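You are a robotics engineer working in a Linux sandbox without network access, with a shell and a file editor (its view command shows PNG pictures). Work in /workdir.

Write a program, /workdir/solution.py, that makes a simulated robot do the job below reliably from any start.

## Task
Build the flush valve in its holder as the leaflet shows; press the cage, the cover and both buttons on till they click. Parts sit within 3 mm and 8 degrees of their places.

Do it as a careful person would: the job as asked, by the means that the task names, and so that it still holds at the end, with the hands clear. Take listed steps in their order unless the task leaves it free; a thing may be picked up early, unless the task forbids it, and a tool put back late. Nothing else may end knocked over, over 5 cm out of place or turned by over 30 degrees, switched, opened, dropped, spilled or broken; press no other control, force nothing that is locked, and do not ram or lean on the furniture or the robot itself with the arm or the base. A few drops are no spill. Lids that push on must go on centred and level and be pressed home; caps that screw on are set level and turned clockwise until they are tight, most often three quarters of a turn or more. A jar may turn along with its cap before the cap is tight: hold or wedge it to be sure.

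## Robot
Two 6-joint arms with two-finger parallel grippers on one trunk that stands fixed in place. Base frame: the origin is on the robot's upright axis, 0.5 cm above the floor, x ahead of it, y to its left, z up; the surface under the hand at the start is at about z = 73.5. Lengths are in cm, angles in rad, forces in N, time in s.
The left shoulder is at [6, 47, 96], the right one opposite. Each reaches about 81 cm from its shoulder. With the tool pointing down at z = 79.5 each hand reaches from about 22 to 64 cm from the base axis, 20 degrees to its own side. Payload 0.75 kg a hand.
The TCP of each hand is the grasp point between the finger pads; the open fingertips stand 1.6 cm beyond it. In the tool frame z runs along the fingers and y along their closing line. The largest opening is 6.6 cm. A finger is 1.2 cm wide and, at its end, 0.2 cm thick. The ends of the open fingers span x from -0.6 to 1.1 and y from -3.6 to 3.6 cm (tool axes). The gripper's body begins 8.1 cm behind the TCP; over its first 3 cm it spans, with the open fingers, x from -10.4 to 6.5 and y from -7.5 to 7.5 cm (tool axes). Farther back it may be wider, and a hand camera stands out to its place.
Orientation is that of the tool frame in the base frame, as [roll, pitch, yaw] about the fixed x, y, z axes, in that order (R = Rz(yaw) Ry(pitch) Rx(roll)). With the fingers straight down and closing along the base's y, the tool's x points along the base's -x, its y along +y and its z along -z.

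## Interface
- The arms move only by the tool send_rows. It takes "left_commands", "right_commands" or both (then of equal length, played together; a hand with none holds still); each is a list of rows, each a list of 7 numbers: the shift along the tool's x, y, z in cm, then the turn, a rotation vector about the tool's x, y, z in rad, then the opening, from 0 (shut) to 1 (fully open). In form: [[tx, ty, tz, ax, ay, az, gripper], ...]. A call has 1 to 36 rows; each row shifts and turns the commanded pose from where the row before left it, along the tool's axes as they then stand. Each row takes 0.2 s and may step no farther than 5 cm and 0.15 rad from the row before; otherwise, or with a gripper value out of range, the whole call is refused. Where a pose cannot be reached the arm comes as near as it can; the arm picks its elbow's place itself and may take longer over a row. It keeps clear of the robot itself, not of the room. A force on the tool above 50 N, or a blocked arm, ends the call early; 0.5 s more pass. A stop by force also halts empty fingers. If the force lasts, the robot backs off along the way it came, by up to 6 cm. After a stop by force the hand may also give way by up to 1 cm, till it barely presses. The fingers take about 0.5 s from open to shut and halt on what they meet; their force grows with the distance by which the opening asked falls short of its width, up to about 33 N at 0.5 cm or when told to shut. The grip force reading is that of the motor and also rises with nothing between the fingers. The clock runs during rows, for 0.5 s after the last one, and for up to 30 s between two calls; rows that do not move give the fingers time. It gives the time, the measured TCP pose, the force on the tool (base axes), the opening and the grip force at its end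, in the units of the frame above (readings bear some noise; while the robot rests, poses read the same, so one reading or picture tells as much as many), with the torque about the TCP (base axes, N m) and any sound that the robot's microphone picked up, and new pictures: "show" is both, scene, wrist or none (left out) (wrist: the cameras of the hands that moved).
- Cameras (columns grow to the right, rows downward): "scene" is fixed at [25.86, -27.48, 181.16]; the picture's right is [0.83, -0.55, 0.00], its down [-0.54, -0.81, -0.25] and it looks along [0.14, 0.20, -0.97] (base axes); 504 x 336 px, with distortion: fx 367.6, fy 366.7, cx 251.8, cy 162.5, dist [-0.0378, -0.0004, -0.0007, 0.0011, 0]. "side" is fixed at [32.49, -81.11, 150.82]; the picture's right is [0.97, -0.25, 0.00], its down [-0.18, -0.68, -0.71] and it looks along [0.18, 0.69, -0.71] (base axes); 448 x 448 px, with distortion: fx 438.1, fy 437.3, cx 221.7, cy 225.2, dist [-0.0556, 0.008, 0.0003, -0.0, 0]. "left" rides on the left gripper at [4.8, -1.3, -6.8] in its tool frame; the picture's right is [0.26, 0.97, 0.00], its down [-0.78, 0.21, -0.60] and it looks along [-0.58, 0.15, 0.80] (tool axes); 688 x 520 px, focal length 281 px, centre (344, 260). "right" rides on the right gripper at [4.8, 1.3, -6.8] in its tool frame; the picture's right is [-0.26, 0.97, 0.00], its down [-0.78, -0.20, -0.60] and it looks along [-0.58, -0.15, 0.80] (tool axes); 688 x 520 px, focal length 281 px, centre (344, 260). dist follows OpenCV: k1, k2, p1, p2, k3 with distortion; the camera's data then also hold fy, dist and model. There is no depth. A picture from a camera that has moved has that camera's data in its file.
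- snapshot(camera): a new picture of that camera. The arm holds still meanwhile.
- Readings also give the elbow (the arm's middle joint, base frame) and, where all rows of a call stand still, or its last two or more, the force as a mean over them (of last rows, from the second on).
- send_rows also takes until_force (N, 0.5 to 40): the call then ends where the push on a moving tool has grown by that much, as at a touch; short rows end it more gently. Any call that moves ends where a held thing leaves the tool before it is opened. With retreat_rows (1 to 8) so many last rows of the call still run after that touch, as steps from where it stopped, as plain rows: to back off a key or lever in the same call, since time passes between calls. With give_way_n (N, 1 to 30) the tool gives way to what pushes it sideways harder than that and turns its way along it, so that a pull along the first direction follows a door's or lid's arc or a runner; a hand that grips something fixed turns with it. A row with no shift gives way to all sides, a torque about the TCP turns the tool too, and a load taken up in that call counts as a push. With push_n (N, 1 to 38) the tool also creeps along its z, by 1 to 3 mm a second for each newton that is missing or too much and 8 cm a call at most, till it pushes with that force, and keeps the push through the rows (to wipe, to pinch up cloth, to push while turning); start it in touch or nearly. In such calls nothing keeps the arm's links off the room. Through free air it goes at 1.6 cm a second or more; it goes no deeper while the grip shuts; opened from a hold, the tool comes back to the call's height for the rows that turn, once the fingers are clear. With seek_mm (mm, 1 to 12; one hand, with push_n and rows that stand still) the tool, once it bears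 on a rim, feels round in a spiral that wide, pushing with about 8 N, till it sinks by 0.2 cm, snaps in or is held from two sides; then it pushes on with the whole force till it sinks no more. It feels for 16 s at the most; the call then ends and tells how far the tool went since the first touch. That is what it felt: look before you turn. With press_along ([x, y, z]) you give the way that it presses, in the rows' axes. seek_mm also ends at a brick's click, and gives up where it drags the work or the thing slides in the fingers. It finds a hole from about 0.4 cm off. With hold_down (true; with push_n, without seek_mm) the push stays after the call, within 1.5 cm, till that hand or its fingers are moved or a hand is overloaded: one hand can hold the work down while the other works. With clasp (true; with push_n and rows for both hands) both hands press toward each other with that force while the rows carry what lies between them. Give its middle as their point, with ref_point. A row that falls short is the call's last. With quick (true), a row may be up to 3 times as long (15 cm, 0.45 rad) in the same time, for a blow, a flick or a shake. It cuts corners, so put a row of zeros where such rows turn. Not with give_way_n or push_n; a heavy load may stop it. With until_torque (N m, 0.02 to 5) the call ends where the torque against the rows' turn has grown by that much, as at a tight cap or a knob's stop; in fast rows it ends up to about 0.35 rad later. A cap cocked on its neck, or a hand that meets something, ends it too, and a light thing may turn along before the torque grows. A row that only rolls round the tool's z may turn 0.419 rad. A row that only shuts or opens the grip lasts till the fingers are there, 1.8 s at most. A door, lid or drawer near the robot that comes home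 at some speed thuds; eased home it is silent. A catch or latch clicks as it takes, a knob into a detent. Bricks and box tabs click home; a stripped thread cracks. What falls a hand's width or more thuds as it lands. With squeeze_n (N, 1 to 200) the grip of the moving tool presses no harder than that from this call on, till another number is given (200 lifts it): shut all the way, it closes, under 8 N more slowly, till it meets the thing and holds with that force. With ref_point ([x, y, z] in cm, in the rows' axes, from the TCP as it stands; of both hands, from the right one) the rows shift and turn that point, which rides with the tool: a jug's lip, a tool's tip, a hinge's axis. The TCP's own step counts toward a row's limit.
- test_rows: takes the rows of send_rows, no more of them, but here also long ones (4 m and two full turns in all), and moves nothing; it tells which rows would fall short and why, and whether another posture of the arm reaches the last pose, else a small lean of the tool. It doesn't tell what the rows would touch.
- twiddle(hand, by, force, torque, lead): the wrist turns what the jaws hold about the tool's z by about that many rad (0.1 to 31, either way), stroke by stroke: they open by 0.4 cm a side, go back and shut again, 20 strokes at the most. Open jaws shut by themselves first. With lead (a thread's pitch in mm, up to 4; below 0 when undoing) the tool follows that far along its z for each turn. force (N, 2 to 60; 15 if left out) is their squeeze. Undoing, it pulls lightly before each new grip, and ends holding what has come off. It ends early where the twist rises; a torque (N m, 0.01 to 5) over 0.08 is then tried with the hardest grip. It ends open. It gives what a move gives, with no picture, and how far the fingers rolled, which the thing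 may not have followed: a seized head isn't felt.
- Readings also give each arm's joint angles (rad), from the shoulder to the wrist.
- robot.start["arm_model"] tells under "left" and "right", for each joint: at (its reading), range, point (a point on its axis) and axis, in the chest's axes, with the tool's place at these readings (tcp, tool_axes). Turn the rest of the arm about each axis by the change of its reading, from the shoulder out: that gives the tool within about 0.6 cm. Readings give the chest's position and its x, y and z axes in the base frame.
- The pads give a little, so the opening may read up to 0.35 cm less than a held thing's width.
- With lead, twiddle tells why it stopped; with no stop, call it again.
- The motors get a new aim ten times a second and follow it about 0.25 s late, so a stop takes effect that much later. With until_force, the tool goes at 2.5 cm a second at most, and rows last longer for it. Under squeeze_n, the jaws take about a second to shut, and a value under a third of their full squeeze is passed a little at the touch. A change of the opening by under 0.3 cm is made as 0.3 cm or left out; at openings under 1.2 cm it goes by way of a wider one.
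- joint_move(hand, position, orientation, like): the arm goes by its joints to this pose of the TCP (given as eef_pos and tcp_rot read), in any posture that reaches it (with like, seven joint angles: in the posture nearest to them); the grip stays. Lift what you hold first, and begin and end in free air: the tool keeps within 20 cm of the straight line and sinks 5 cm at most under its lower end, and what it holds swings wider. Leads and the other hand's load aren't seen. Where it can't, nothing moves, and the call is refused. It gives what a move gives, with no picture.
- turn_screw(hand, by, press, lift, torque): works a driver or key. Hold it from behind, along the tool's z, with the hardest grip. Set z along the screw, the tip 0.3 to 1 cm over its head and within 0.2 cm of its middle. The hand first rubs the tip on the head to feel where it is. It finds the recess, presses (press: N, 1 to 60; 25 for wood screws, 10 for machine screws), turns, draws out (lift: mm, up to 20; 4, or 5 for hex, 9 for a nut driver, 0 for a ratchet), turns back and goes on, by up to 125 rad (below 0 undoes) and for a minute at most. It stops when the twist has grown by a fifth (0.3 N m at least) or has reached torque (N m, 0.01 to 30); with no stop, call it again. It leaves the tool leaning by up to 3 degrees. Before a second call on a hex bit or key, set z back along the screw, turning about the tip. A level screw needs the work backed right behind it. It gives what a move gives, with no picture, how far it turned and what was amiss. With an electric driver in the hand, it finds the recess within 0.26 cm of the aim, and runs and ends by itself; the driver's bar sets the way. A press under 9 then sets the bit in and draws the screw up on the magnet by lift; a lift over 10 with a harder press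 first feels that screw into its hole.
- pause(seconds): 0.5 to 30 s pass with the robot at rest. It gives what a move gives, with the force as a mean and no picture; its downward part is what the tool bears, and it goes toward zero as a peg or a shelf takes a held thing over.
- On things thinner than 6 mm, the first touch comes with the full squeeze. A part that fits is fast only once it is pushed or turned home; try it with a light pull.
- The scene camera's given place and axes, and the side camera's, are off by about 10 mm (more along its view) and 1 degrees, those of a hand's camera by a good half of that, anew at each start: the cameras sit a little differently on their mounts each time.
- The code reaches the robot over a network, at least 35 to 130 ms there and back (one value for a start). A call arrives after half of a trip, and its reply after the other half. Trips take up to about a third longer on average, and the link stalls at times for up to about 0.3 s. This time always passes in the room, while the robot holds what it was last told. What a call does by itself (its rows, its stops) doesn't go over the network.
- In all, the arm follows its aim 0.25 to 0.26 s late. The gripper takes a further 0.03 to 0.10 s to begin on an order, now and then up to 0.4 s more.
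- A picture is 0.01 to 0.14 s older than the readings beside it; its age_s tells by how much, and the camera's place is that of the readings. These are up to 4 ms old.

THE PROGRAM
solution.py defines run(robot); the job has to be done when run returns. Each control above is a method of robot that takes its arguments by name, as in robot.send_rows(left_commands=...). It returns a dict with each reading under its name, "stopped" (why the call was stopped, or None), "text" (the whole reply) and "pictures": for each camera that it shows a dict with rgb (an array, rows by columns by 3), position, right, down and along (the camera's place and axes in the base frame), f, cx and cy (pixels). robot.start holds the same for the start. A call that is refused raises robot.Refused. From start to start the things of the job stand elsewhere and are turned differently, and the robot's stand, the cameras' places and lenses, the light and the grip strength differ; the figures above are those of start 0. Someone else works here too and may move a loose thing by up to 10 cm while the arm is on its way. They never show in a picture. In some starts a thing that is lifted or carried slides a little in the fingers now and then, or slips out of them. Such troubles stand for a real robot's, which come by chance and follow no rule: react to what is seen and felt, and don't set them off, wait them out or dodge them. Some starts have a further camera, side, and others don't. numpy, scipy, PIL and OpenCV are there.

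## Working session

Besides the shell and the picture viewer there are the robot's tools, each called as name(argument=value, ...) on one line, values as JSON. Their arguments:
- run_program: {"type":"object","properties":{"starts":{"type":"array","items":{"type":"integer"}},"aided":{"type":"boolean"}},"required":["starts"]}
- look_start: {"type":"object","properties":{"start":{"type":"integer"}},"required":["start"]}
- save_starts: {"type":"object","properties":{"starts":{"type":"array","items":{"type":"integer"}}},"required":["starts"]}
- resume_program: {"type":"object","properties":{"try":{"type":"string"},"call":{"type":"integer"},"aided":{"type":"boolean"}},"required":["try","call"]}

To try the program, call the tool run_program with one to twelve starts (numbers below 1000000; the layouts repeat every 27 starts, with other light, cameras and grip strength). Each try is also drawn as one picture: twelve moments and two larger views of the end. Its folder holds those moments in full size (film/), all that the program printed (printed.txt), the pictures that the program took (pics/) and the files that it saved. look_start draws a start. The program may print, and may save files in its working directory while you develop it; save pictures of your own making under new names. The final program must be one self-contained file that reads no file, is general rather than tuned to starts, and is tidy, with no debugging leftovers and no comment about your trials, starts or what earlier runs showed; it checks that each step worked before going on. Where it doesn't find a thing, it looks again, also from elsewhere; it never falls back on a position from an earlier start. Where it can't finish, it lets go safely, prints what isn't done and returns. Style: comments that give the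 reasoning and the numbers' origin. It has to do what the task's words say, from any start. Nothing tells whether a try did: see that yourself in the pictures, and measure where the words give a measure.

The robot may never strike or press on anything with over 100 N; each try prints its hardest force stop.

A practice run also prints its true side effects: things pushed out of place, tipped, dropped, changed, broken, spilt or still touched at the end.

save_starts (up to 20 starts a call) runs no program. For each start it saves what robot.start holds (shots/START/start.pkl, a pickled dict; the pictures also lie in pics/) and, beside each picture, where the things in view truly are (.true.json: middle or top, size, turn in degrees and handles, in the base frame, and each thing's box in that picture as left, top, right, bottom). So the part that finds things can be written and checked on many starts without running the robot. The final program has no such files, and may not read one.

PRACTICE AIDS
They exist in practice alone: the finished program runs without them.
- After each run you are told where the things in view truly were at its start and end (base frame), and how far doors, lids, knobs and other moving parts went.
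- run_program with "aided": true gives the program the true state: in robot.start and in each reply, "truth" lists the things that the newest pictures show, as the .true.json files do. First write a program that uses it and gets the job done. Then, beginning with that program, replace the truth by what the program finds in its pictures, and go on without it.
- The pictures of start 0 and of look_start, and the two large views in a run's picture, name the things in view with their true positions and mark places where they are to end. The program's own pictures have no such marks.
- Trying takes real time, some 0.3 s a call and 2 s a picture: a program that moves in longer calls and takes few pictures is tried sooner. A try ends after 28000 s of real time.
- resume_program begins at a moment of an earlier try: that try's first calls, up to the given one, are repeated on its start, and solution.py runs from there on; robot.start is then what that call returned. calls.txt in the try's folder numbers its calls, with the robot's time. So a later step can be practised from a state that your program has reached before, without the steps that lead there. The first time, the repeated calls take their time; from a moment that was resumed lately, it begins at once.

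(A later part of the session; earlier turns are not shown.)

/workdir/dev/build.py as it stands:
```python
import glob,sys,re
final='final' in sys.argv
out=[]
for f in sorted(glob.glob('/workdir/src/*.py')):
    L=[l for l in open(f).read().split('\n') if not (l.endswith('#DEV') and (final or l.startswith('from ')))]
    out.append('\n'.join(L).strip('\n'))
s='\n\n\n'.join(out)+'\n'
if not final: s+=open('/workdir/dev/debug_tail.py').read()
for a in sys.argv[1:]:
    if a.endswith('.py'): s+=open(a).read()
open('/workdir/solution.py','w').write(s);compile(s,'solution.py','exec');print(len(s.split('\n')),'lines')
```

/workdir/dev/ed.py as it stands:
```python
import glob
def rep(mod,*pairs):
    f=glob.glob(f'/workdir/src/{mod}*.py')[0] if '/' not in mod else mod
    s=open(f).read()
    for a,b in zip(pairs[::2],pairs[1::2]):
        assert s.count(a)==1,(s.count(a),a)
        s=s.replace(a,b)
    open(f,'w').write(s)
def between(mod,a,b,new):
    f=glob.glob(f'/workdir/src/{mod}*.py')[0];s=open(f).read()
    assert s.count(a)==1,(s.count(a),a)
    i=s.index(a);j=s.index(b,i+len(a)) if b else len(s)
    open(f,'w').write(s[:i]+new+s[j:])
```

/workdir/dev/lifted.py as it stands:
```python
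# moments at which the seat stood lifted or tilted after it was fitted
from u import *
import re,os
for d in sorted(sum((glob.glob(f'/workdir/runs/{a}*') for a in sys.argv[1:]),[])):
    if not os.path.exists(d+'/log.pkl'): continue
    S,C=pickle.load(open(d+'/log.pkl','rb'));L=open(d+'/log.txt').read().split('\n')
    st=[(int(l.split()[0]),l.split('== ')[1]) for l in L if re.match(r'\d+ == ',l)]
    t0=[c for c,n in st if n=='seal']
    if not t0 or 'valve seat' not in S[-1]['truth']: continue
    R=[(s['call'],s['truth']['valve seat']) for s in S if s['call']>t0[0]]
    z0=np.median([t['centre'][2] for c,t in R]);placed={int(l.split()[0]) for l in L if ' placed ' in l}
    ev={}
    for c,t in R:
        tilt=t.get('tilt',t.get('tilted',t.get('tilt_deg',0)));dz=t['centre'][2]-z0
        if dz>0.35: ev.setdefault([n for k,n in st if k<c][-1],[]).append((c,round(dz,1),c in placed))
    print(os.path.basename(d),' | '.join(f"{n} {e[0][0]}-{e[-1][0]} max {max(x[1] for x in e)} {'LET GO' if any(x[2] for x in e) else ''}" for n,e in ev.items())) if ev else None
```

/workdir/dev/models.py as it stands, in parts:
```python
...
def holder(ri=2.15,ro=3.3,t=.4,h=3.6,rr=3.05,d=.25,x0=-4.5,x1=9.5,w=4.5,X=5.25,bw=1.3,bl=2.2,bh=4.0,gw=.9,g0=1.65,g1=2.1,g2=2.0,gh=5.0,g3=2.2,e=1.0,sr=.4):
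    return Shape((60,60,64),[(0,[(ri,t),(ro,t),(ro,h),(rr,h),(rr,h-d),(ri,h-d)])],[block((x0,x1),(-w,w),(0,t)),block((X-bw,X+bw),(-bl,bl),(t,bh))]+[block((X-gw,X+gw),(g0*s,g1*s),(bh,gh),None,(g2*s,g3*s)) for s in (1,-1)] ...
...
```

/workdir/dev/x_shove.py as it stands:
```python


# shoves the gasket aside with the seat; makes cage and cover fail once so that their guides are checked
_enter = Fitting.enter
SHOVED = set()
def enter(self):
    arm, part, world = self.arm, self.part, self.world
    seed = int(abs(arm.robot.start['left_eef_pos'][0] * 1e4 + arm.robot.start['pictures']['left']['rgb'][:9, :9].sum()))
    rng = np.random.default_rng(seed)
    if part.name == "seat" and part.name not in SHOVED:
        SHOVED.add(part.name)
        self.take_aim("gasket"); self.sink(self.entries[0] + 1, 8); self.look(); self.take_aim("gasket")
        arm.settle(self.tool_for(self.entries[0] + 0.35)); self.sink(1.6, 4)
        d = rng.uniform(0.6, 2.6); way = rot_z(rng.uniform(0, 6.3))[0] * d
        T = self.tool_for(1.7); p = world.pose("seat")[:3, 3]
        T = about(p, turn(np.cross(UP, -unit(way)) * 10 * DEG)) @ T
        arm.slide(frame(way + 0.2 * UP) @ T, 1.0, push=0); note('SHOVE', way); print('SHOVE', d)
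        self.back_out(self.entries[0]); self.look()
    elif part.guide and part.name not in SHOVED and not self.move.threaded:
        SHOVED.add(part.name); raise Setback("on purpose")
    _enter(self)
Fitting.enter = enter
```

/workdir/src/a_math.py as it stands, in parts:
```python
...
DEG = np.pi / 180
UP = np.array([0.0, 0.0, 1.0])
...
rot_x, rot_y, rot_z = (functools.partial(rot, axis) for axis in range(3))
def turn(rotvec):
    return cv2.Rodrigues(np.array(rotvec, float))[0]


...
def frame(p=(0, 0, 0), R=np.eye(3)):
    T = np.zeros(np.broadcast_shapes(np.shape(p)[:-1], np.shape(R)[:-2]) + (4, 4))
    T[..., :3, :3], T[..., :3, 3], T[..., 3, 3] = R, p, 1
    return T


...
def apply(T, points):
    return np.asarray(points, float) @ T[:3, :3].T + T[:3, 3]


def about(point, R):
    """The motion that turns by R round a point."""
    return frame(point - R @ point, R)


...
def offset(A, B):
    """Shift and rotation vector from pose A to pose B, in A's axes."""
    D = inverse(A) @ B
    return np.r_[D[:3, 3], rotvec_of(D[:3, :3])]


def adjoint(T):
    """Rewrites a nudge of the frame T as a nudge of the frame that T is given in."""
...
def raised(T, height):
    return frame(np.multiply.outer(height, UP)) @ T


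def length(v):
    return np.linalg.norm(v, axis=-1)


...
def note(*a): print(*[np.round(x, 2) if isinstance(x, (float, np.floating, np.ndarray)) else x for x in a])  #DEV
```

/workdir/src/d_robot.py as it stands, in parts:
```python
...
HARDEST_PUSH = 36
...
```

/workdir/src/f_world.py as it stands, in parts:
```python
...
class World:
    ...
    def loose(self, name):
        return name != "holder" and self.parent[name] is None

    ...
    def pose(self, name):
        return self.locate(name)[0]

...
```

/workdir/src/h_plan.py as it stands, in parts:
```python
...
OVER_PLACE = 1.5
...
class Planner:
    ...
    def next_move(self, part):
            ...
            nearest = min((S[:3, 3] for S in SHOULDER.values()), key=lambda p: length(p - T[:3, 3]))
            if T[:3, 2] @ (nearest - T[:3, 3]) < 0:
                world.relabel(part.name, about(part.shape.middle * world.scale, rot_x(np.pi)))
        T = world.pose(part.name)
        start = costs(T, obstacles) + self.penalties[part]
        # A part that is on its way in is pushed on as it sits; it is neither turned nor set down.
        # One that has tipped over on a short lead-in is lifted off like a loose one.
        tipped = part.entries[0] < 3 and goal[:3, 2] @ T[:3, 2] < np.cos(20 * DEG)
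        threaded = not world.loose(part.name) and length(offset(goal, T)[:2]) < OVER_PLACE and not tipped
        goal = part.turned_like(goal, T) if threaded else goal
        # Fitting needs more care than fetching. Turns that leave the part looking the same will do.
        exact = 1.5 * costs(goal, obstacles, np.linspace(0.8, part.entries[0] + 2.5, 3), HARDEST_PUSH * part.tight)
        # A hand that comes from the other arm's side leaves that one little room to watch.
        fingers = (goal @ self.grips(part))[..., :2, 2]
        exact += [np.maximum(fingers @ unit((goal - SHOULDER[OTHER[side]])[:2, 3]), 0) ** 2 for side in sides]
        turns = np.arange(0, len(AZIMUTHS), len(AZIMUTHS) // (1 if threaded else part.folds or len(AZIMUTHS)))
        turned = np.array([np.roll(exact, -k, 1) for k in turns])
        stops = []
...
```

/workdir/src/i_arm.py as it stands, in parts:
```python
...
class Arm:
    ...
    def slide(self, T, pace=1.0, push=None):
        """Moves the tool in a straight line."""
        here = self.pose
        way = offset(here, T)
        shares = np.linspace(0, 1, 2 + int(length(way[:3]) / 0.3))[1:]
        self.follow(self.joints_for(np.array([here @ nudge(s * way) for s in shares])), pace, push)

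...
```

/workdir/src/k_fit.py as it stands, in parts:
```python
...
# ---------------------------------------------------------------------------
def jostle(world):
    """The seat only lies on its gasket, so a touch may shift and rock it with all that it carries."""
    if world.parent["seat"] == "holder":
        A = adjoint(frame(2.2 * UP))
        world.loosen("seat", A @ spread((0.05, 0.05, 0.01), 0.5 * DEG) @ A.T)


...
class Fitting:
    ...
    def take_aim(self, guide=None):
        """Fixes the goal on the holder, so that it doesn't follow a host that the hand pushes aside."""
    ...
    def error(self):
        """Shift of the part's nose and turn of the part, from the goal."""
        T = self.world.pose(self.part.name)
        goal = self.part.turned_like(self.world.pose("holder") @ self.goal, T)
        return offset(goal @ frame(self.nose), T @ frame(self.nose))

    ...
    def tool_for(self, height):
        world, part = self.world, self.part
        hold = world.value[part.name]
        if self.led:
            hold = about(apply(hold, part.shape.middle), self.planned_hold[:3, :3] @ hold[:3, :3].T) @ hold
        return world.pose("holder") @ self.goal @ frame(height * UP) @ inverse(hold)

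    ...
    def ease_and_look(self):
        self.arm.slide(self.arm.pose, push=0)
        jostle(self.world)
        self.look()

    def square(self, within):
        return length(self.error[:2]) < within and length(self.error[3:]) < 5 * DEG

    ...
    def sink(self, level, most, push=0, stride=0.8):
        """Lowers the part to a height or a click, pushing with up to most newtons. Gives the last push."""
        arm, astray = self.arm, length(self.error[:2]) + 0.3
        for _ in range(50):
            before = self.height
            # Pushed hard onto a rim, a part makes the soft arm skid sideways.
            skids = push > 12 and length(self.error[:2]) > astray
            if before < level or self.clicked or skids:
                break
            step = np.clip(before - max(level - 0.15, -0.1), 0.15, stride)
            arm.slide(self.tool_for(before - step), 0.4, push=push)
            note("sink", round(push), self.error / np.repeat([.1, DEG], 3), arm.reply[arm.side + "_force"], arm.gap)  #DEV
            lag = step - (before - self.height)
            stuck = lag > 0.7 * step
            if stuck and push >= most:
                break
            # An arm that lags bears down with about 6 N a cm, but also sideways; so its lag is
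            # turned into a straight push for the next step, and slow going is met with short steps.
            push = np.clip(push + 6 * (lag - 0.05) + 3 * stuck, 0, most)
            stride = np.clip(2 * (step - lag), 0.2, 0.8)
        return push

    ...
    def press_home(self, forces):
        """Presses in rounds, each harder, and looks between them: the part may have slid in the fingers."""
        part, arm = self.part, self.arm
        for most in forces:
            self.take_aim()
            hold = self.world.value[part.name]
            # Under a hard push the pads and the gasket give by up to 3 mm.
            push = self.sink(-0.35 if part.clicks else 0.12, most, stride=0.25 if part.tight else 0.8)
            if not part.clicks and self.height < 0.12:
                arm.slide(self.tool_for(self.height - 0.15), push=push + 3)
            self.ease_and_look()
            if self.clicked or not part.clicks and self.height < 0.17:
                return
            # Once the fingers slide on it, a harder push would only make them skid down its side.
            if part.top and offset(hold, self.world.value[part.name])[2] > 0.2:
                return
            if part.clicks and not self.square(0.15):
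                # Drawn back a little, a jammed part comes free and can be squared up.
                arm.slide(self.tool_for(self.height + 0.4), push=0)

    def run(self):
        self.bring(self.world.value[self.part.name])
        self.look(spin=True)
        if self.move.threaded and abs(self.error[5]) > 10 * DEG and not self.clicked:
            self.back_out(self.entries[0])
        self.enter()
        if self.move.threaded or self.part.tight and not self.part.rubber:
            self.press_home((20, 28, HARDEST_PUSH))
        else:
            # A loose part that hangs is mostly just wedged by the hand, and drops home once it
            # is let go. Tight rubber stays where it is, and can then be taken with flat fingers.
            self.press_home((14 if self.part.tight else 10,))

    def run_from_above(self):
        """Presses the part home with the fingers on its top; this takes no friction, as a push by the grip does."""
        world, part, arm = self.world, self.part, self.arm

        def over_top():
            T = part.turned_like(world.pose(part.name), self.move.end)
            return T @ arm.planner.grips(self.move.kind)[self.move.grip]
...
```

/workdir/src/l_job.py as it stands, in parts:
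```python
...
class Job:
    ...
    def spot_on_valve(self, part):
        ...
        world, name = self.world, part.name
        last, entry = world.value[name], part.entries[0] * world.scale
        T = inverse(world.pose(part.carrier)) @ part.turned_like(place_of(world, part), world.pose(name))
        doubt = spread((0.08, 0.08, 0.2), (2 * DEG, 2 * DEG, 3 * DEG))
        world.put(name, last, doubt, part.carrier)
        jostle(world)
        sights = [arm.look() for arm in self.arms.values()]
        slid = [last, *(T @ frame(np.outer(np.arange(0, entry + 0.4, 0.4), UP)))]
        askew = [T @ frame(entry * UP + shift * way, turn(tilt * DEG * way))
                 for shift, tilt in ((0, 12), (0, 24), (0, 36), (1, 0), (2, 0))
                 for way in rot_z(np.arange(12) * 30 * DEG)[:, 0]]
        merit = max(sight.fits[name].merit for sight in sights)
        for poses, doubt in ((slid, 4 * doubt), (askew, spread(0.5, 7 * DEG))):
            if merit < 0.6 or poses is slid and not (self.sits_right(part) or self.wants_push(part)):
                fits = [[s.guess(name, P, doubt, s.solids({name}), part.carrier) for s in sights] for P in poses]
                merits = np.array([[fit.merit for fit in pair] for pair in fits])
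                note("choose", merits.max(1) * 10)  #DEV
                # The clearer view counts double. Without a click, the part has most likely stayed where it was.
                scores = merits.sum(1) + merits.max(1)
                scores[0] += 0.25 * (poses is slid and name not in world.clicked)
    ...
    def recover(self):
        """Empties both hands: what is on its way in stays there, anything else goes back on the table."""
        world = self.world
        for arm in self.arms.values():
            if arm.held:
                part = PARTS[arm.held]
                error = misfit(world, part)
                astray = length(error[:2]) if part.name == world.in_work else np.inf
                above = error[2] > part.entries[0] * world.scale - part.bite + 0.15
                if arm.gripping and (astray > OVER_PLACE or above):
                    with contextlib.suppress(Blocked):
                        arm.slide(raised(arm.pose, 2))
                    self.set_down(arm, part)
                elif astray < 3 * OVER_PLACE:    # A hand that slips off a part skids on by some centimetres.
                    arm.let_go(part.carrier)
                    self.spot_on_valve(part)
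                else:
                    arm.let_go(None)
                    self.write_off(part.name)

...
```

```bash
cd /workdir && cat > /tmp/e4.py <<'EOF'
from ed import *
rep('k_',
'''        arm, astray = self.arm, length(self.error[:2]) + 0.3
''', '''        arm, astray, clicked = self.arm, length(self.error[:2]) + 0.3, self.clicked
''',
'''            if before < level or self.clicked or skids:''', '''            if before < level or self.clicked != clicked or skids:''',
'''        for most in forces:
            self.take_aim()
''', '''        for most in forces:
            self.take_aim()
            if self.clicked:
                return
''',
'''            if self.clicked or not part.clicks and self.height < 0.17:
                return
''', '''            if self.clicked or not part.clicks and self.height < 0.17:
                return
''',
'''            self.press_home((14 if self.part.tight else 10,))
''', '''            self.press_home((14 if self.part.tight else 10,))
        if self.clicked and (self.height > 0.3 or not self.square(0.3)):
            # The whole valve has been lifted or tilted along with it; let go so, it would jam askew in the holder.
            note("reseat", self.error)  #DEV
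            self.arm.slide(self.tool_for(self.height), 0.4, push=0)
            self.sink(0.1, 6)
            self.ease_and_look()
''')
rep('h_',
'''        threaded = not world.loose(part.name) and length(offset(goal, T)[:2]) < OVER_PLACE and not tipped
''', '''        threaded = not world.loose(part.name) and (
            part.name in world.clicked or length(offset(goal, T)[:2]) < OVER_PLACE and not tipped)
''')
rep('l_',
'''        askew = [T @ frame(entry * UP + shift * way, turn(tilt * DEG * way))
                 for shift, tilt in ((0, 12), (0, 24), (0, 36), (1, 0), (2, 0))
                 for way in rot_z(np.arange(12) * 30 * DEG)[:, 0]]
''', '''        ways = rot_z(np.arange(12) * 30 * DEG)[:, 0]
        askew = [T @ frame(entry * UP + shift * way, turn(tilt * DEG * way))
                 for shift, tilt in ((0, 12), (0, 24), (0, 36), (1, 0), (2, 0)) for way in ways]
        # The whole valve can lean by up to 10 degrees, on the rim of its flange.
        askew += [about(4 * np.cross(way, UP) + FLANGE, turn(tilt * DEG * way)) @ T for tilt in (5, 10) for way in ways]
''',
'''                if arm.gripping and (astray > OVER_PLACE or above):
''', '''                if arm.gripping and (astray > OVER_PLACE or above) and part.name not in world.clicked:
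''')
rep('k_', 'adjoint(frame(2.2 * UP))', 'adjoint(frame(FLANGE))',
'''def jostle(world):
''', '''# The middle of the flange by which the seat lies on its gasket, in the seat's frame.
FLANGE = 2.2 * UP


def jostle(world):
''')
EOF
dev/py /tmp/e4.py; grep -n "def about" -A5 src/a_math.py; grep -n "def turn" -A3 src/a_math.py; cat runs/0[34]*/log.txt | grep -o "'heard': '[^']*'" | sort | uniq -c; for d in runs/0[34]*; do awk '/ == /{p=$3} /heard.*(snap|click)/{print p}' $d/log.txt 2>/dev/null; done | sort | uniq -c
```

```text
77:def about(point, R):
78-    """The motion that turns by R round a point."""
79-    return frame(point - R @ point, R)
80-
81-
82-def nudge(six):
48:def turn(rotvec):
49-    return cv2.Rodrigues(np.array(rotvec, float))[0]
50-
51-
    296 'heard': 'snap'
      1 'heard': 'thud'
      1 'heard': 'thud, thud'
      1 'heard': 'thud, thud, thud'
     73 big
     79 cage
     73 cover
     71 small
```

```bash
cd /workdir && cat > /tmp/e5.py <<'EOF'
from ed import *
rep('k_',
'''            self.take_aim()
            if self.clicked:
                return
''', '''            self.take_aim()
''',
'''        if self.move.threaded or self.part.tight and not self.part.rubber:
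            self.press_home((20, 28, HARDEST_PUSH))
        else:
            # A loose part that hangs is mostly just wedged by the hand, and drops home once it
            # is let go. Tight rubber stays where it is, and can then be taken with flat fingers.
            self.press_home((14 if self.part.tight else 10,))
        if self.clicked and (self.height > 0.3 or not self.square(0.3)):
            # The whole valve has been lifted or tilted along with it; let go so, it would jam askew in the holder.
            note("reseat", self.error)  #DEV
            self.arm.slide(self.tool_for(self.height), 0.4, push=0)
            self.sink(0.1, 6)
            self.ease_and_look()
''', '''        if not self.clicked:
            # A loose part that hangs is mostly just wedged by the hand, and drops home once it
            # is let go. Tight rubber stays where it is, and can then be taken with flat fingers.
            hard = self.move.threaded or self.part.tight and not self.part.rubber
            self.press_home((20, 28, HARDEST_PUSH) if hard else (14 if self.part.tight else 10,))
        if self.clicked:
            self.reseat_valve()
''',
'''    def run(self):
''', '''    def reseat_valve(self):
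        """A locked part that is off its goal has taken the whole valve along. Let go so, that would jam askew."""
        if self.height > 0.3 or not self.square(0.3):
            note("reseat", self.error / np.repeat([.1, DEG], 3))  #DEV
            self.arm.slide(self.tool_for(self.height), 0.4, push=0)
            self.sink(0.1, 6)
            self.ease_and_look()

    def run(self):
''')
EOF
dev/py /tmp/e5.py
cat >> dev/x_shove.py <<'EOF'

# lifts the valve after a click; sometimes lets it go so
_reseat = Fitting.reseat_valve
LIFTED = set()
def reseat(self):
    arm, part, world = self.arm, self.part, self.world
    if part.name in LIFTED: return _reseat(self)
    LIFTED.add(part.name)
    seed = int(abs(arm.robot.start['left_eef_pos'][0] * 1e4 + arm.robot.start['pictures']['left']['rgb'][:9, :9].sum()))
    rng = np.random.default_rng(seed + len(LIFTED))
    arm.slide(raised(arm.pose, 1.1), 0.5); self.ease_and_look()
    if rng.random() < 0.3: note('LIFT and reseat'); return _reseat(self)
    way = world.pose("holder")[:3, :3] @ rot_z(rng.normal(0, 1.0))[:, 1]
    arm.slide(about(apply(world.pose("holder"), 4.4 * UP), turn(way * 7 * DEG)) @ raised(arm.pose, -0.4), 0.5, push=0); note('LIFT and let go'); print('TILT', part.name)
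Fitting.reseat_valve = reseat
EOF
sed -i 's/if part.name == "seat" and part.name not in SHOVED:/if part.name == "seat" and part.name not in SHOVED and seed % 2:/' dev/x_shove.py
python3 dev/build.py dev/x_shove.py; python3 -c "import solution"
```

```text
2700 lines
```

run_program(starts=[423,424,425,426,427,428,429,430], aided=true)

```text
start 423: the program ran to its end; ended at 1050 s after 704 calls; force stops 0; side effects: none; picture: runs/042_start423/film.png
truly, at the start (base frame, cm): tank gasket middle [44.0, -15.7, 74.3], turned -126.0 degrees; valve seat middle [66.7, 28.7, 79.4], turned -106.0 degrees; valve seal middle [54.8, 11.2, 74.4], turned 30.0 degrees; lift tube middle [36.4, 14.6, 77.3], turned 73.0 degrees; green float middle [64.0, 9.2, 74.8], turned 116.0 degrees; blue float middle [51.0, 36.6, 75.2], turned -15.0 degrees; overflow pipe middle [57.5, -22.9, 79.6], turned -69.0 degrees; overflow funnel middle [30.1, -19.4, 75.2], turned 22.0 degrees; valve cage middle [54.4, -14.4, 76.3], turned -58.0 degrees; top cover middle [38.3, 3.7, 74.9], turned 71.0 degrees; big button middle [32.6, -25.6, 74.5], turned -175.0 degrees; small button middle [36.4, -32.5, 74.5], turned -90.0 degrees; valve leaflet middle [79.7, -13.2, 86.2], turned -96.0 degrees
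truly, at the end (base frame, cm): tank gasket middle [52.9, 2.2, 77.5], turned -26.0 degrees; valve seat middle [52.8, 0.3, 81.5], turned -95.0 degrees; valve seal middle [53.0, 2.2, 79.5], turned 35.0 degrees; lift tube middle [53.0, 2.2, 82.9], turned 114.0 degrees; green float middle [53.0, 2.1, 81.5], turned 84.0 degrees; blue float middle [53.0, 2.2, 83.8], turned -29.0 degrees; overflow pipe middle [52.6, -2.7, 84.3], turned -72.0 degrees; overflow funnel middle [52.6, -2.6, 90.2], turned -12.0 degrees; valve cage middle [52.9, 2.2, 82.8], turned 41.0 degrees; top cover middle [52.8, 0.2, 87.6], turned -95.0 degrees; big button middle [53.0, 3.1, 88.7], turned -95.0 degrees; small button middle [52.8, 1.0, 88.7], turned -97.0 degrees
seat: on purpose
cage: on purpose
TILT cage
cover: on purpose
TILT cover
TILT big button
small button: the left arm can't reach there
The valve is built.
704 sim 1050.20 real 1636.96 pictures 250

start 424: the program ran to its end; ended at 1068 s after 717 calls; force stops 0; side effects: none; picture: runs/042_start424/film.png
truly, at the start (base frame, cm): tank gasket middle [39.2, 7.9, 74.7], turned -20.0 degrees; valve seat middle [27.9, 28.3, 79.9], turned -156.0 degrees; valve seal middle [39.1, 16.9, 74.8], turned -69.0 degrees; lift tube middle [60.0, 35.0, 77.8], turned -21.0 degrees; green float middle [58.2, 21.0, 75.2], turned 44.0 degrees; blue float middle [49.4, 14.1, 75.6], turned -72.0 degrees; overflow pipe middle [48.3, -21.9, 80.1], turned -59.0 degrees; overflow funnel middle [38.2, -14.7, 75.6], turned -174.0 degrees; valve cage middle [55.1, -13.5, 76.7], turned 24.0 degrees; top cover middle [67.6, -39.9, 75.3], turned 78.0 degrees; big button middle [56.6, -27.8, 74.9], turned -59.0 degrees;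 small button middle [40.1, -4.3, 74.9], turned -155.0 degrees
truly, at the end (base frame, cm): tank gasket middle [50.9, 4.0, 78.0], turned -96.0 degrees; valve seat middle [51.0, 2.0, 82.0], turned -84.0 degrees; valve seal middle [50.9, 3.9, 80.1], turned -16.0 degrees; lift tube middle [50.8, 3.9, 83.5], turned -6.0 degrees; green float middle [50.9, 3.8, 82.1], turned 53.0 degrees; blue float middle [50.8, 3.8, 84.4], turned -34.0 degrees; overflow pipe middle [51.4, -1.1, 84.8], turned -79.0 degrees; overflow funnel middle [51.4, -1.1, 90.9], turned 161.0 degrees; valve cage middle [50.9, 3.9, 83.4], turned 51.0 degrees; top cover middle [51.1, 1.9, 88.3], turned -84.0 degrees; big button middle [50.8, 4.8, 89.4], turned -84.0 degrees; small button middle [51.0, 2.6, 89.4], turned 95.0 degrees
seat: on purpose
cage: on purpose
TILT cage
cover: on purpose
TILT big button
small button: the left arm can't reach there
The valve is built.
717 sim 1067.80 real 1785.99 pictures 252

start 425: the program ran to its end; ended at 1063 s after 729 calls; force stops 0; side effects: none; picture: runs/042_start425/film.png
truly, at the start (base frame, cm): tank gasket middle [34.1, 6.1, 74.2], turned -33.0 degrees; valve seat middle [57.6, 30.1, 79.4], turned 112.0 degrees; valve seal middle [61.5, -7.5, 74.3], turned 46.0 degrees; lift tube middle [38.9, -5.6, 77.3], turned -137.0 degrees; green float middle [41.9, 16.8, 74.7], turned 39.0 degrees; blue float middle [44.5, 6.9, 75.1], turned 161.0 degrees; overflow pipe middle [59.8, -33.2, 79.6], turned -114.0 degrees; overflow funnel middle [45.8, -31.1, 75.1], turned 46.0 degrees; valve cage middle [57.5, -23.5, 76.2], turned -142.0 degrees; top cover middle [32.4, -28.9, 74.8], turned -87.0 degrees; big button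 middle [40.9, -21.2, 74.4], turned 84.0 degrees; small button middle [37.8, -13.3, 74.4], turned 122.0 degrees
truly, at the end (base frame, cm): tank gasket middle [49.3, -5.7, 77.5], turned -49.0 degrees; valve seat middle [49.2, -7.5, 81.5], turned -94.0 degrees; valve seal middle [49.3, -5.6, 79.4], turned 95.0 degrees; lift tube middle [49.3, -5.6, 83.0], turned -133.0 degrees; green float middle [49.3, -5.5, 81.5], turned -15.0 degrees; blue float middle [49.2, -5.5, 83.8], turned -157.0 degrees; overflow pipe middle [48.9, -10.5, 84.3], turned -65.0 degrees; overflow funnel middle [49.0, -10.5, 90.3], turned -5.0 degrees; valve cage middle [49.3, -5.6, 82.8], turned -49.0 degrees; top cover middle [49.1, -7.6, 87.7], turned -94.0 degrees; big button middle [49.4, -4.7, 88.8], turned 86.0 degrees; small button middle [49.2, -6.8, 88.8], turned -95.0 degrees
SHOVE 1.9411445807447314
seat: the gasket may be out of its place
cage: on purpose
cover: on purpose
TILT cover
TILT small button
small button: it seems to have locked a little off its place
The valve is built.
729 sim 1063.50 real 1675.17 pictures 265

start 426: the program ran to its end; ended at 1687 s after 1077 calls; force stops 0; side effects: none; picture: runs/042_start426/film.png
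truly, at the start (base frame, cm): tank gasket middle [59.9, 32.8, 74.7], turned 127.0 degrees; valve seat middle [27.7, 23.3, 79.8], turned -116.0 degrees; valve seal middle [32.9, 41.4, 74.8], turned 31.0 degrees; lift tube middle [48.5, 22.6, 77.7], turned -152.0 degrees; green float middle [77.7, 33.5, 75.2], turned 169.0 degrees; blue float middle [54.4, 44.5, 75.6], turned -73.0 degrees; overflow pipe middle [46.9, -10.2, 80.0], turned -119.0 degrees; overflow funnel middle [36.1, 12.7, 75.6], turned 14.0 degrees; valve cage middle [62.9, -5.0, 76.7], turned 47.0 degrees; top cover middle [54.2, -34.8, 75.4], turned -74.0 degrees; big button middle [31.7, -18.2, 74.9], turned -14.0 degrees; small button middle [53.1, -6.8, 74.9], turned -110.0 degrees
truly, at the end (base frame, cm): tank gasket middle [50.9, 8.4, 77.9], turned 100.0 degrees; valve seat middle [50.8, 6.5, 81.9], turned -93.0 degrees; valve seal middle [50.8, 8.3, 80.0], turned 57.0 degrees; lift tube middle [50.8, 8.4, 83.3], turned 73.0 degrees; green float middle [50.8, 8.4, 81.9], turned 73.0 degrees; blue float middle [50.8, 8.4, 84.1], turned 127.0 degrees; overflow pipe middle [50.6, 3.4, 84.6], turned -150.0 degrees; overflow funnel middle [36.1, 12.7, 75.6], turned 14.0 degrees; valve cage middle [50.9, 8.3, 83.2], turned 42.0 degrees; top cover middle [50.8, 6.4, 88.0], turned -92.0 degrees; big button middle [31.7, -18.2, 74.9], turned -14.0 degrees; small button middle [53.1, -6.8, 74.9], turned -110.0 degrees
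SHOVE 2.4028830990769023
seat: the gasket may be out of its place
cage: on purpose
cover: on purpose
Not fitted: cover, funnel, big button, small button
1077 sim 1687.20 real 3937.93 pictures 328

start 427: the program ran to its end; ended at 1482 s after 979 calls; force stops 0; side effects: none; picture: runs/042_start427/film.png
truly, at the start (base frame, cm): tank gasket middle [41.4, 10.0, 74.5], turned 172.0 degrees; valve seat middle [41.2, 28.1, 79.7], turned -97.0 degrees; valve seal middle [65.7, -7.2, 74.6], turned -145.0 degrees; lift tube middle [44.5, 18.6, 77.6], turned 89.0 degrees; green float middle [53.8, 24.7, 75.0], turned -105.0 degrees; blue float middle [53.5, 36.7, 75.4], turned 68.0 degrees; overflow pipe middle [48.3, -27.7, 79.9], turned -59.0 degrees; overflow funnel middle [41.9, -17.8, 75.4], turned 126.0 degrees; valve cage middle [62.1, 11.9, 76.5], turned -134.0 degrees; top cover middle [36.9, -5.8, 75.2], turned 128.0 degrees; big button middle [45.6, -42.2, 74.7], turned 61.0 degrees; small button middle [59.9, -6.5, 74.7], turned 14.0 degrees
truly, at the end (base frame, cm): tank gasket middle [51.6, 4.1, 77.8], turned 119.0 degrees; valve seat middle [51.7, 2.2, 81.8], turned -86.0 degrees; valve seal middle [51.6, 4.1, 79.7], turned -98.0 degrees; lift tube middle [51.6, 4.1, 83.2], turned 2.0 degrees; green float middle [51.6, 4.1, 81.8], turned -171.0 degrees; blue float middle [51.5, 4.1, 84.1], turned -7.0 degrees; overflow pipe middle [51.9, -0.8, 84.5], turned 66.0 degrees; overflow funnel middle [51.9, -0.9, 90.5], turned -173.0 degrees; valve cage middle [51.6, 4.1, 83.1], turned 48.0 degrees; top cover middle [51.7, 2.1, 87.9], turned -86.0 degrees; big button middle [51.5, 5.0, 89.0], turned 94.0 degrees; small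 button middle [51.7, 2.9, 89.0], turned 93.0 degrees
gasket: the left arm fell short (stopped in row 6 (left hand): the held thing left the tool; the commanded pose is now the measured one)
gasket: the left arm fell short (stopped in row 10 (left hand): the held thing left the tool; the commanded pose is now the measured one)
gasket: the fingers missed it
SHOVE 1.271497062224416
seat: the gasket may be out of its place
seal: the right arm fell short (stopped in row 5 (right hand): the held thing left the tool; the commanded pose is now the measured one)
cage: on purpose
cover: on purpose
small button: it isn't between the fingers
TILT small button
The valve is built.
979 sim 1482.30 real 2207.91 pictures 322

start 428: the program ran to its end; ended at 1340 s after 881 calls; force stops 0; side effects: none; picture: runs/042_start428/film.png
truly, at the start (base frame, cm): tank gasket middle [39.2, 31.4, 74.7], turned 109.0 degrees; valve seat middle [55.4, 46.0, 79.8], turned -148.0 degrees; valve seal middle [39.5, 49.5, 74.8], turned -39.0 degrees; lift tube middle [58.4, 21.1, 77.7], turned 3.0 degrees; green float middle [48.4, -0.9, 75.2], turned 29.0 degrees; blue float middle [59.3, 35.6, 75.6], turned -161.0 degrees; overflow pipe middle [60.3, -8.1, 80.0], turned -106.0 degrees; overflow funnel middle [60.4, -27.2, 75.6], turned 109.0 degrees; valve cage middle [31.8, 11.4, 76.7], turned -139.0 degrees; top cover middle [45.7, -13.5, 75.3], turned 77.0 degrees; big button middle [64.5, 5.9, 74.9], turned -73.0 degrees; small button middle [60.6, -16.1, 74.9], turned 163.0 degrees
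truly, at the end (base frame, cm): tank gasket middle [52.0, 13.3, 77.9], turned -70.0 degrees; valve seat middle [52.0, 11.4, 81.8], turned -93.0 degrees; valve seal middle [52.1, 13.3, 79.9], turned -33.0 degrees; lift tube middle [52.1, 13.2, 83.3], turned 0.0 degrees; green float middle [52.0, 13.2, 81.8], turned -91.0 degrees; blue float middle [52.0, 13.2, 84.1], turned 119.0 degrees; overflow pipe middle [51.9, 8.4, 84.6], turned -104.0 degrees; overflow funnel middle [51.9, 8.4, 90.5], turned 78.0 degrees; valve cage middle [52.1, 13.3, 83.2], turned 42.0 degrees; top cover middle [52.0, 11.3, 87.9], turned -92.0 degrees; big button middle [52.1, 14.2, 89.0], turned -91.0 degrees; small button middle [52.0, 12.0, 89.0], turned 89.0 degrees
SHOVE 1.032582402995995
seat: the gasket may be out of its place
seat: the left arm fell short (stopped in row 10 (left hand): the held thing left the tool; the commanded pose is now the measured one)
cage: on purpose
cover: on purpose
TILT cover
TILT big button
TILT small button
The valve is built.
881 sim 1340.10 real 1983.64 pictures 306

start 429: the program ran to its end; ended at 1111 s after 764 calls; force stops 0; side effects: none; picture: runs/042_start429/film.png
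truly, at the start (base frame, cm): tank gasket middle [30.2, 12.1, 74.2], turned -13.0 degrees; valve seat middle [48.6, 34.5, 79.4], turned -60.0 degrees; valve seal middle [59.0, 11.9, 74.2], turned -11.0 degrees; lift tube middle [60.6, 5.8, 77.3], turned 17.0 degrees; green float middle [47.2, 44.1, 74.6], turned 19.0 degrees; blue float middle [40.4, 16.1, 75.0], turned 91.0 degrees; overflow pipe middle [66.7, -22.5, 79.6], turned -66.0 degrees; overflow funnel middle [61.6, -35.4, 75.0], turned -3.0 degrees; valve cage middle [50.5, -40.0, 76.2], turned -152.0 degrees; top cover middle [52.4, -25.7, 74.8], turned 80.0 degrees; big button middle [55.0, -14.0, 74.4], turned 112.0 degrees; small button middle [44.3, -34.6, 74.4], turned -20.0 degrees
truly, at the end (base frame, cm): tank gasket middle [51.1, 3.3, 77.5], turned 71.0 degrees; valve seat middle [51.3, 1.3, 81.6], turned -87.0 degrees; valve seal middle [51.2, 3.3, 79.6], turned -1.0 degrees; lift tube middle [51.2, 3.3, 83.1], turned 7.0 degrees; green float middle [51.2, 3.4, 81.6], turned -110.0 degrees; blue float middle [51.1, 3.4, 84.0], turned 7.0 degrees; overflow pipe middle [51.4, -1.8, 84.4], turned 56.0 degrees; overflow funnel middle [51.4, -1.8, 90.6], turned 74.0 degrees; valve cage middle [51.2, 3.2, 83.0], turned -43.0 degrees; top cover middle [51.3, 1.2, 87.9], turned -87.0 degrees; big button middle [51.1, 4.2, 89.1], turned 93.0 degrees; small button middle [51.2, 2.0, 89.1], turned -88.0 degrees
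SHOVE 1.2078052950512723
seat: the gasket may be out of its place
seal: the left arm fell short (stopped in row 6 (left hand): the held thing left the tool; the commanded pose is now the measured one)
cage: on purpose
TILT cage
cover: on purpose
TILT cover
TILT big button
small button: the left arm can't reach there
The valve is built.
764 sim 1111.00 real 1732.47 pictures 280

start 430: the program ran to its end; ended at 1168 s after 751 calls; force stops 0; side effects: none; picture: runs/042_start430/film.png
truly, at the start (base frame, cm): tank gasket middle [43.9, 19.4, 74.1], turned 178.0 degrees; valve seat middle [69.6, 43.9, 79.2], turned 89.0 degrees; valve seal middle [39.9, 9.0, 74.2], turned -4.0 degrees; lift tube middle [46.5, 37.2, 77.1], turned 155.0 degrees; green float middle [62.0, 16.6, 74.6], turned 98.0 degrees; blue float middle [36.4, 39.4, 74.9], turned -13.0 degrees; overflow pipe middle [55.0, -16.4, 79.4], turned -103.0 degrees; overflow funnel middle [62.5, -13.0, 74.9], turned 91.0 degrees; valve cage middle [32.9, 7.0, 76.1], turned 47.0 degrees; top cover middle [54.0, -4.4, 74.7], turned 99.0 degrees; big button middle [63.3, -20.8, 74.3], turned 92.0 degrees; small button middle [45.0, -9.6, 74.3], turned 112.0 degrees
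truly, at the end (base frame, cm): tank gasket middle [49.7, 11.4, 77.3], turned -106.0 degrees; valve seat middle [49.9, 9.5, 81.3], turned -82.0 degrees; valve seal middle [49.7, 11.3, 79.3], turned 11.0 degrees; lift tube middle [49.7, 11.3, 82.7], turned -171.0 degrees; green float middle [49.7, 11.3, 81.3], turned 68.0 degrees; blue float middle [49.7, 11.2, 83.6], turned -111.0 degrees; overflow pipe middle [50.3, 6.5, 84.1], turned -120.0 degrees; overflow funnel middle [50.2, 6.5, 90.0], turned 150.0 degrees; valve cage middle [49.7, 11.3, 82.6], turned 53.0 degrees; top cover middle [49.9, 9.4, 87.4], turned -83.0 degrees; big button middle [49.6, 12.2, 88.5], turned 99.0 degrees; small button middle [49.8, 10.1, 88.5], turned 97.0 degrees
seat: on purpose
cage: on purpose
cover: on purpose
cover: the left arm fell short (stopped in row 6 (left hand): the held thing left the tool; the commanded pose is now the measured one)
TILT cover
TILT big button
TILT small button
The valve is built.
751 sim 1168.10 real 1854.18 pictures 264
```

```bash
cd /workdir; grep -nE "== |LIFT|reseat|placed|heard|SETBACK|plan" runs/042_start426/log.txt | awk '/== cage/{f=1} f' | cut -c1-130 | head -70
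```

```text
346:363 == cage
347:363 plan cage right tilt 100 stops 1 costs 2.27 6.65
357:379 plan cage right tilt 80 stops 0 costs 0.27 2.51
368:391 SETBACK cage on purpose
374:406 placed [8.2 8.7] [0. 0.5 0.1 -0.1 -0.1 -0. ]
375:406 == blue float
376:406 plan cage left tilt 25 stops 0 costs 0.00 1.53
412:450 !! {'heard': 'snap'}
420:457 LIFT and reseat
421:457 reseat [-0.4 -0.8 9.6 -0.6 -0.3 0.6]
428:467 placed [6.8 6. ] [0. -0.1 -0.1 -0.1 -0.7 0. ]
429:467 == pipe
430:467 plan pipe right tilt 75 stops 0 costs 0.00 0.40
471:508 placed [8.1 7.7] [0.2 0.2 -1.6 0.4 -0.4 0. ]
472:508 == cover
473:508 plan cover right tilt -5 stops 1 costs 0.00 3.77
482:527 plan cover left tilt 35 stops 0 costs 0.00 1.78
492:540 SETBACK cover on purpose
498:554 placed [9.2 6.9] [-0.2 0.2 -0.8 -0.1 0.1 0. ]
499:554 == pipe
500:554 plan cover left tilt 30 stops 0 costs 0.00 1.77
568:630 placed [7.4 7. ] [0.1 0.1 0. -0.5 0.6 0.5]
569:630 plan press cover 0 40.00 [0.7 2.8]
590:658 placed [7.4 7. ] [-0.2 0. 0.4 0.1 0.7 0.9]
591:658 plan press cover 0 20.00 [0.8 2.6]
610:684 placed [6.6 6.6] [-0.2 -0.2 0.3 0.4 1.2 1. ]
611:684 plan press cover 0 40.00 [0.9 2.5]
632:712 placed [6.5 8. ] [-0.3 -0.5 0.3 -0. 0.8 1.5]
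633:712 plan cover left tilt 35 stops 0 costs 4.49 1.78
682:765 placed [7.6 6.8] [0.4 0.1 0. -0.5 0.8 0.6]
683:765 plan press cover 0 35.00 [1.5 2.6]
703:792 placed [7.4 7.2] [-0.2 0. 0.5 -0.2 0.7 1. ]
704:792 plan press cover 0 20.00 [1.8 2.3]
725:820 placed [6.6 6.4] [-0.2 -0. 0.5 0.7 1. 1.2]
726:820 plan press cover 0 40.00 [1.9 2.2]
746:848 placed [6.9 7.7] [-0.4 -0.4 0.1 0.2 0.6 1.2]
747:848 plan cover left tilt 35 stops 0 costs 4.52 1.78
796:903 placed [7.5 6.8] [-0. 0.1 0.2 -0.4 0.8 0.8]
797:903 plan press cover 0 40.00 [1.9 2.4]
817:934 placed [7.6 7.2] [-0.2 -0.1 0.5 0.3 0.7 1.2]
818:934 plan press cover 1 40.00 [2.4 2.3]
837:961 placed [7.3 7.6] [0.3 0.1 0.1 0.4 -0.2 0.5]
838:961 plan press cover 0 40.00 [2.4 3.7]
858:988 placed [7.1 6.8] [-0.1 -0. 0.3 -0.5 0.7 1. ]
859:988 plan cover left tilt 30 stops 0 costs 4.21 1.76
907:1044 placed [7.5 6.7] [-0. 0. 0.3 -0.4 0.5 1. ]
908:1044 plan press cover 0 40.00 [2.9 3.4]
928:1075 placed [6.9 7.9] [-0.4 -0.5 0.2 0.1 0.7 1.7]
```

```bash
cd /workdir && dev/py dev/lifted.py 042 | cut -c1-260; for s in 423 424 425 427 428 429 430; do echo "--- $s"; grep -E "== |LIFT|reseat|placed|SETBACK|inspect" runs/042_start$s/log.txt | awk '/== cage/{f=1} f' | grep -v "on purpose" | grep -A2 -E "LIFT|can't" | grep -v "^--" | cut -c1-70 | tr '\n' ';' | cut -c1-900; echo; done
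```

```text
042_start423 blue float 400-401 max 0.9  | pipe 540-541 max 0.8  | big button 627-628 max 0.7  | small button 691-692 max 0.4 
042_start424 blue float 376-377 max 1.1  | pipe 541-542 max 0.9  | big button 642-643 max 0.6  | small button 704-705 max 0.5 
042_start425 blue float 468-469 max 0.8  | pipe 592-593 max 0.7  | big button 667-668 max 0.6  | small button 715-716 max 0.6 
042_start426 blue float 456-457 max 1.0 
042_start427 small button 965-966 max 0.9 
042_start428 blue float 574-575 max 1.0  | pipe 742-743 max 0.9  | big button 815-816 max 0.8  | small button 867-868 max 0.7 
042_start429 blue float 466-467 max 1.2  | pipe 602-603 max 0.6  | big button 694-695 max 0.7  | small button 751-752 max 0.8 
042_start430 blue float 413-414 max 1.0  | pipe 456-602 max 1.1  | big button 695-696 max 0.8  | small button 737-738 max 0.8 
--- 423
402 LIFT and let go;407 placed [6.8 7.6] [0.8 0.1 0.1 -0.6 -1.2 -0.4];407 == pipe;542 LIFT and let go;547 placed [7. 6.1] [0.3 -0.3 0.1 0.2 0.7 -0.2];547 == funnel;629 LIFT and let go;634 placed [7.2 7.5] [0.3 -0.8 -0.5 -0.9 0.6 -0.5];634 == small button;692 SETBACK small button the left arm can't reach there;697 placed [8. 6.8] [-1.1 0.3 -1.2 0.7 2.3 -2.5];702 inspect funnel [9.1 8.4] [-0.1 0.9 -0.1 -0.3 -0.4 -0. ];

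--- 424
378 LIFT and let go;383 placed [6.8 7.5] [-0.1 -0.1 0.2 0.2 -0. 1.1];383 == pipe;542 LIFT and reseat;542 reseat [-0. -0.4 9.1 -0.1 1.1 -0.3];553 placed [6.6 7.3] [-0.4 -0. 0.1 -0.5 0.9 -0.2];644 LIFT and let go;649 placed [7.8 7.3] [-0.1 0.1 -0.6 1.5 0.1 0. ];649 == small button;705 SETBACK small button the left arm can't reach there;710 placed [6.9 7.2] [-0. -0.1 0.3 0.1 -2. -0.1];715 inspect funnel [8.8 8.7] [-0. -0.1 -0.1 0. -0.7 0. ];

--- 425
469 LIFT and reseat;469 reseat [-1.1 -0.5 8.8 0. 0. 0.6];480 placed [7.5 6.2] [-0.1 -0.4 0.2 0.6 -0.1 0.1];594 LIFT and let go;599 placed [7.6 7. ] [0.5 -0.4 0.4 0.6 0.3 -0.6];599 == funnel;668 LIFT and reseat;668 reseat [-0.5 0.3 5.8 -0.4 -2.1 -0.6];678 placed [7.1 6.8] [1.1 0.1 -0.9 -0. -0.6 1.2];717 LIFT and let go;722 placed [4.8 8.1] [0.2 0.7 3.9 -1.7 2.2 1.6];727 inspect funnel [9.1 8.2] [0.6 0.4 0.4 0.1 -0.1 0. ];

--- 427
967 LIFT and let go;972 placed [8.2 7.5] [0.7 -0.6 -0.2 -1.3 0.2 -0.7];977 inspect funnel [8.9 8.6] [-0.2 -0.7 -0.1 -0.4 -0.1 -0. ];

--- 428
575 LIFT and reseat;575 reseat [1.5 -0.9 10.4 0.1 0.2 0.3];586 placed [7.1 6.3] [-0.5 -0. -0.4 -0.1 -0.4 0.2];744 LIFT and let go;749 placed [6.2 7.3] [-0.1 -0.1 0. 0.1 0.5 0.3];749 == funnel;817 LIFT and let go;822 placed [7.8 7. ] [0.2 0.3 -0.1 0.3 0.1 1.7];822 == small button;869 LIFT and let go;874 placed [8.2 6.6] [-0.5 1. -1.1 5.2 0.8 -1.9];879 inspect funnel [9.1 8.7] [0.1 0.1 0.1 -0.1 -0.2 -0. ];

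--- 429
468 LIFT and let go;473 placed [7.3 5.9] [1.5 0.3 0.2 0.5 -1.7 0.9];473 == pipe;604 LIFT and let go;609 placed [7.8 7.2] [0.1 -0.3 0.3 0.6 1.1 0. ];609 == funnel;696 LIFT and let go;701 placed [7.3 7.9] [-0.3 0.2 -0.5 0.2 -0. 0.3];701 == small button;752 SETBACK small button the left arm can't reach there;757 placed [8.1 6.9] [-0.5 0.6 -0.7 1.1 0.8 -0.9];762 inspect funnel [9.1 8.9] [-0.2 -0.2 -0. -0.2 0.1 0. ];

--- 430
414 LIFT and reseat;414 reseat [0.3 0.4 10.1 -0.8 -0.8 0.3];424 placed [7.1 6.3] [0.5 -0.2 -0.8 -1.1 -1.6 0.3];603 LIFT and let go;608 placed [5.8 7.4] [-0.3 -1. 0.1 1. -0.6 -3. ];608 == funnel;697 LIFT and let go;702 placed [7.6 6.2] [0.1 0.7 0.1 0.3 0.6 3.4];702 == small button;739 LIFT and let go;744 placed [7.8 6. ] [1.4 -0.6 0.1 -2.9 0.5 3.4];749 inspect funnel [9.1 8.7] [0.1 -0.6 0.2 0.2 0.4 -0. ];
```

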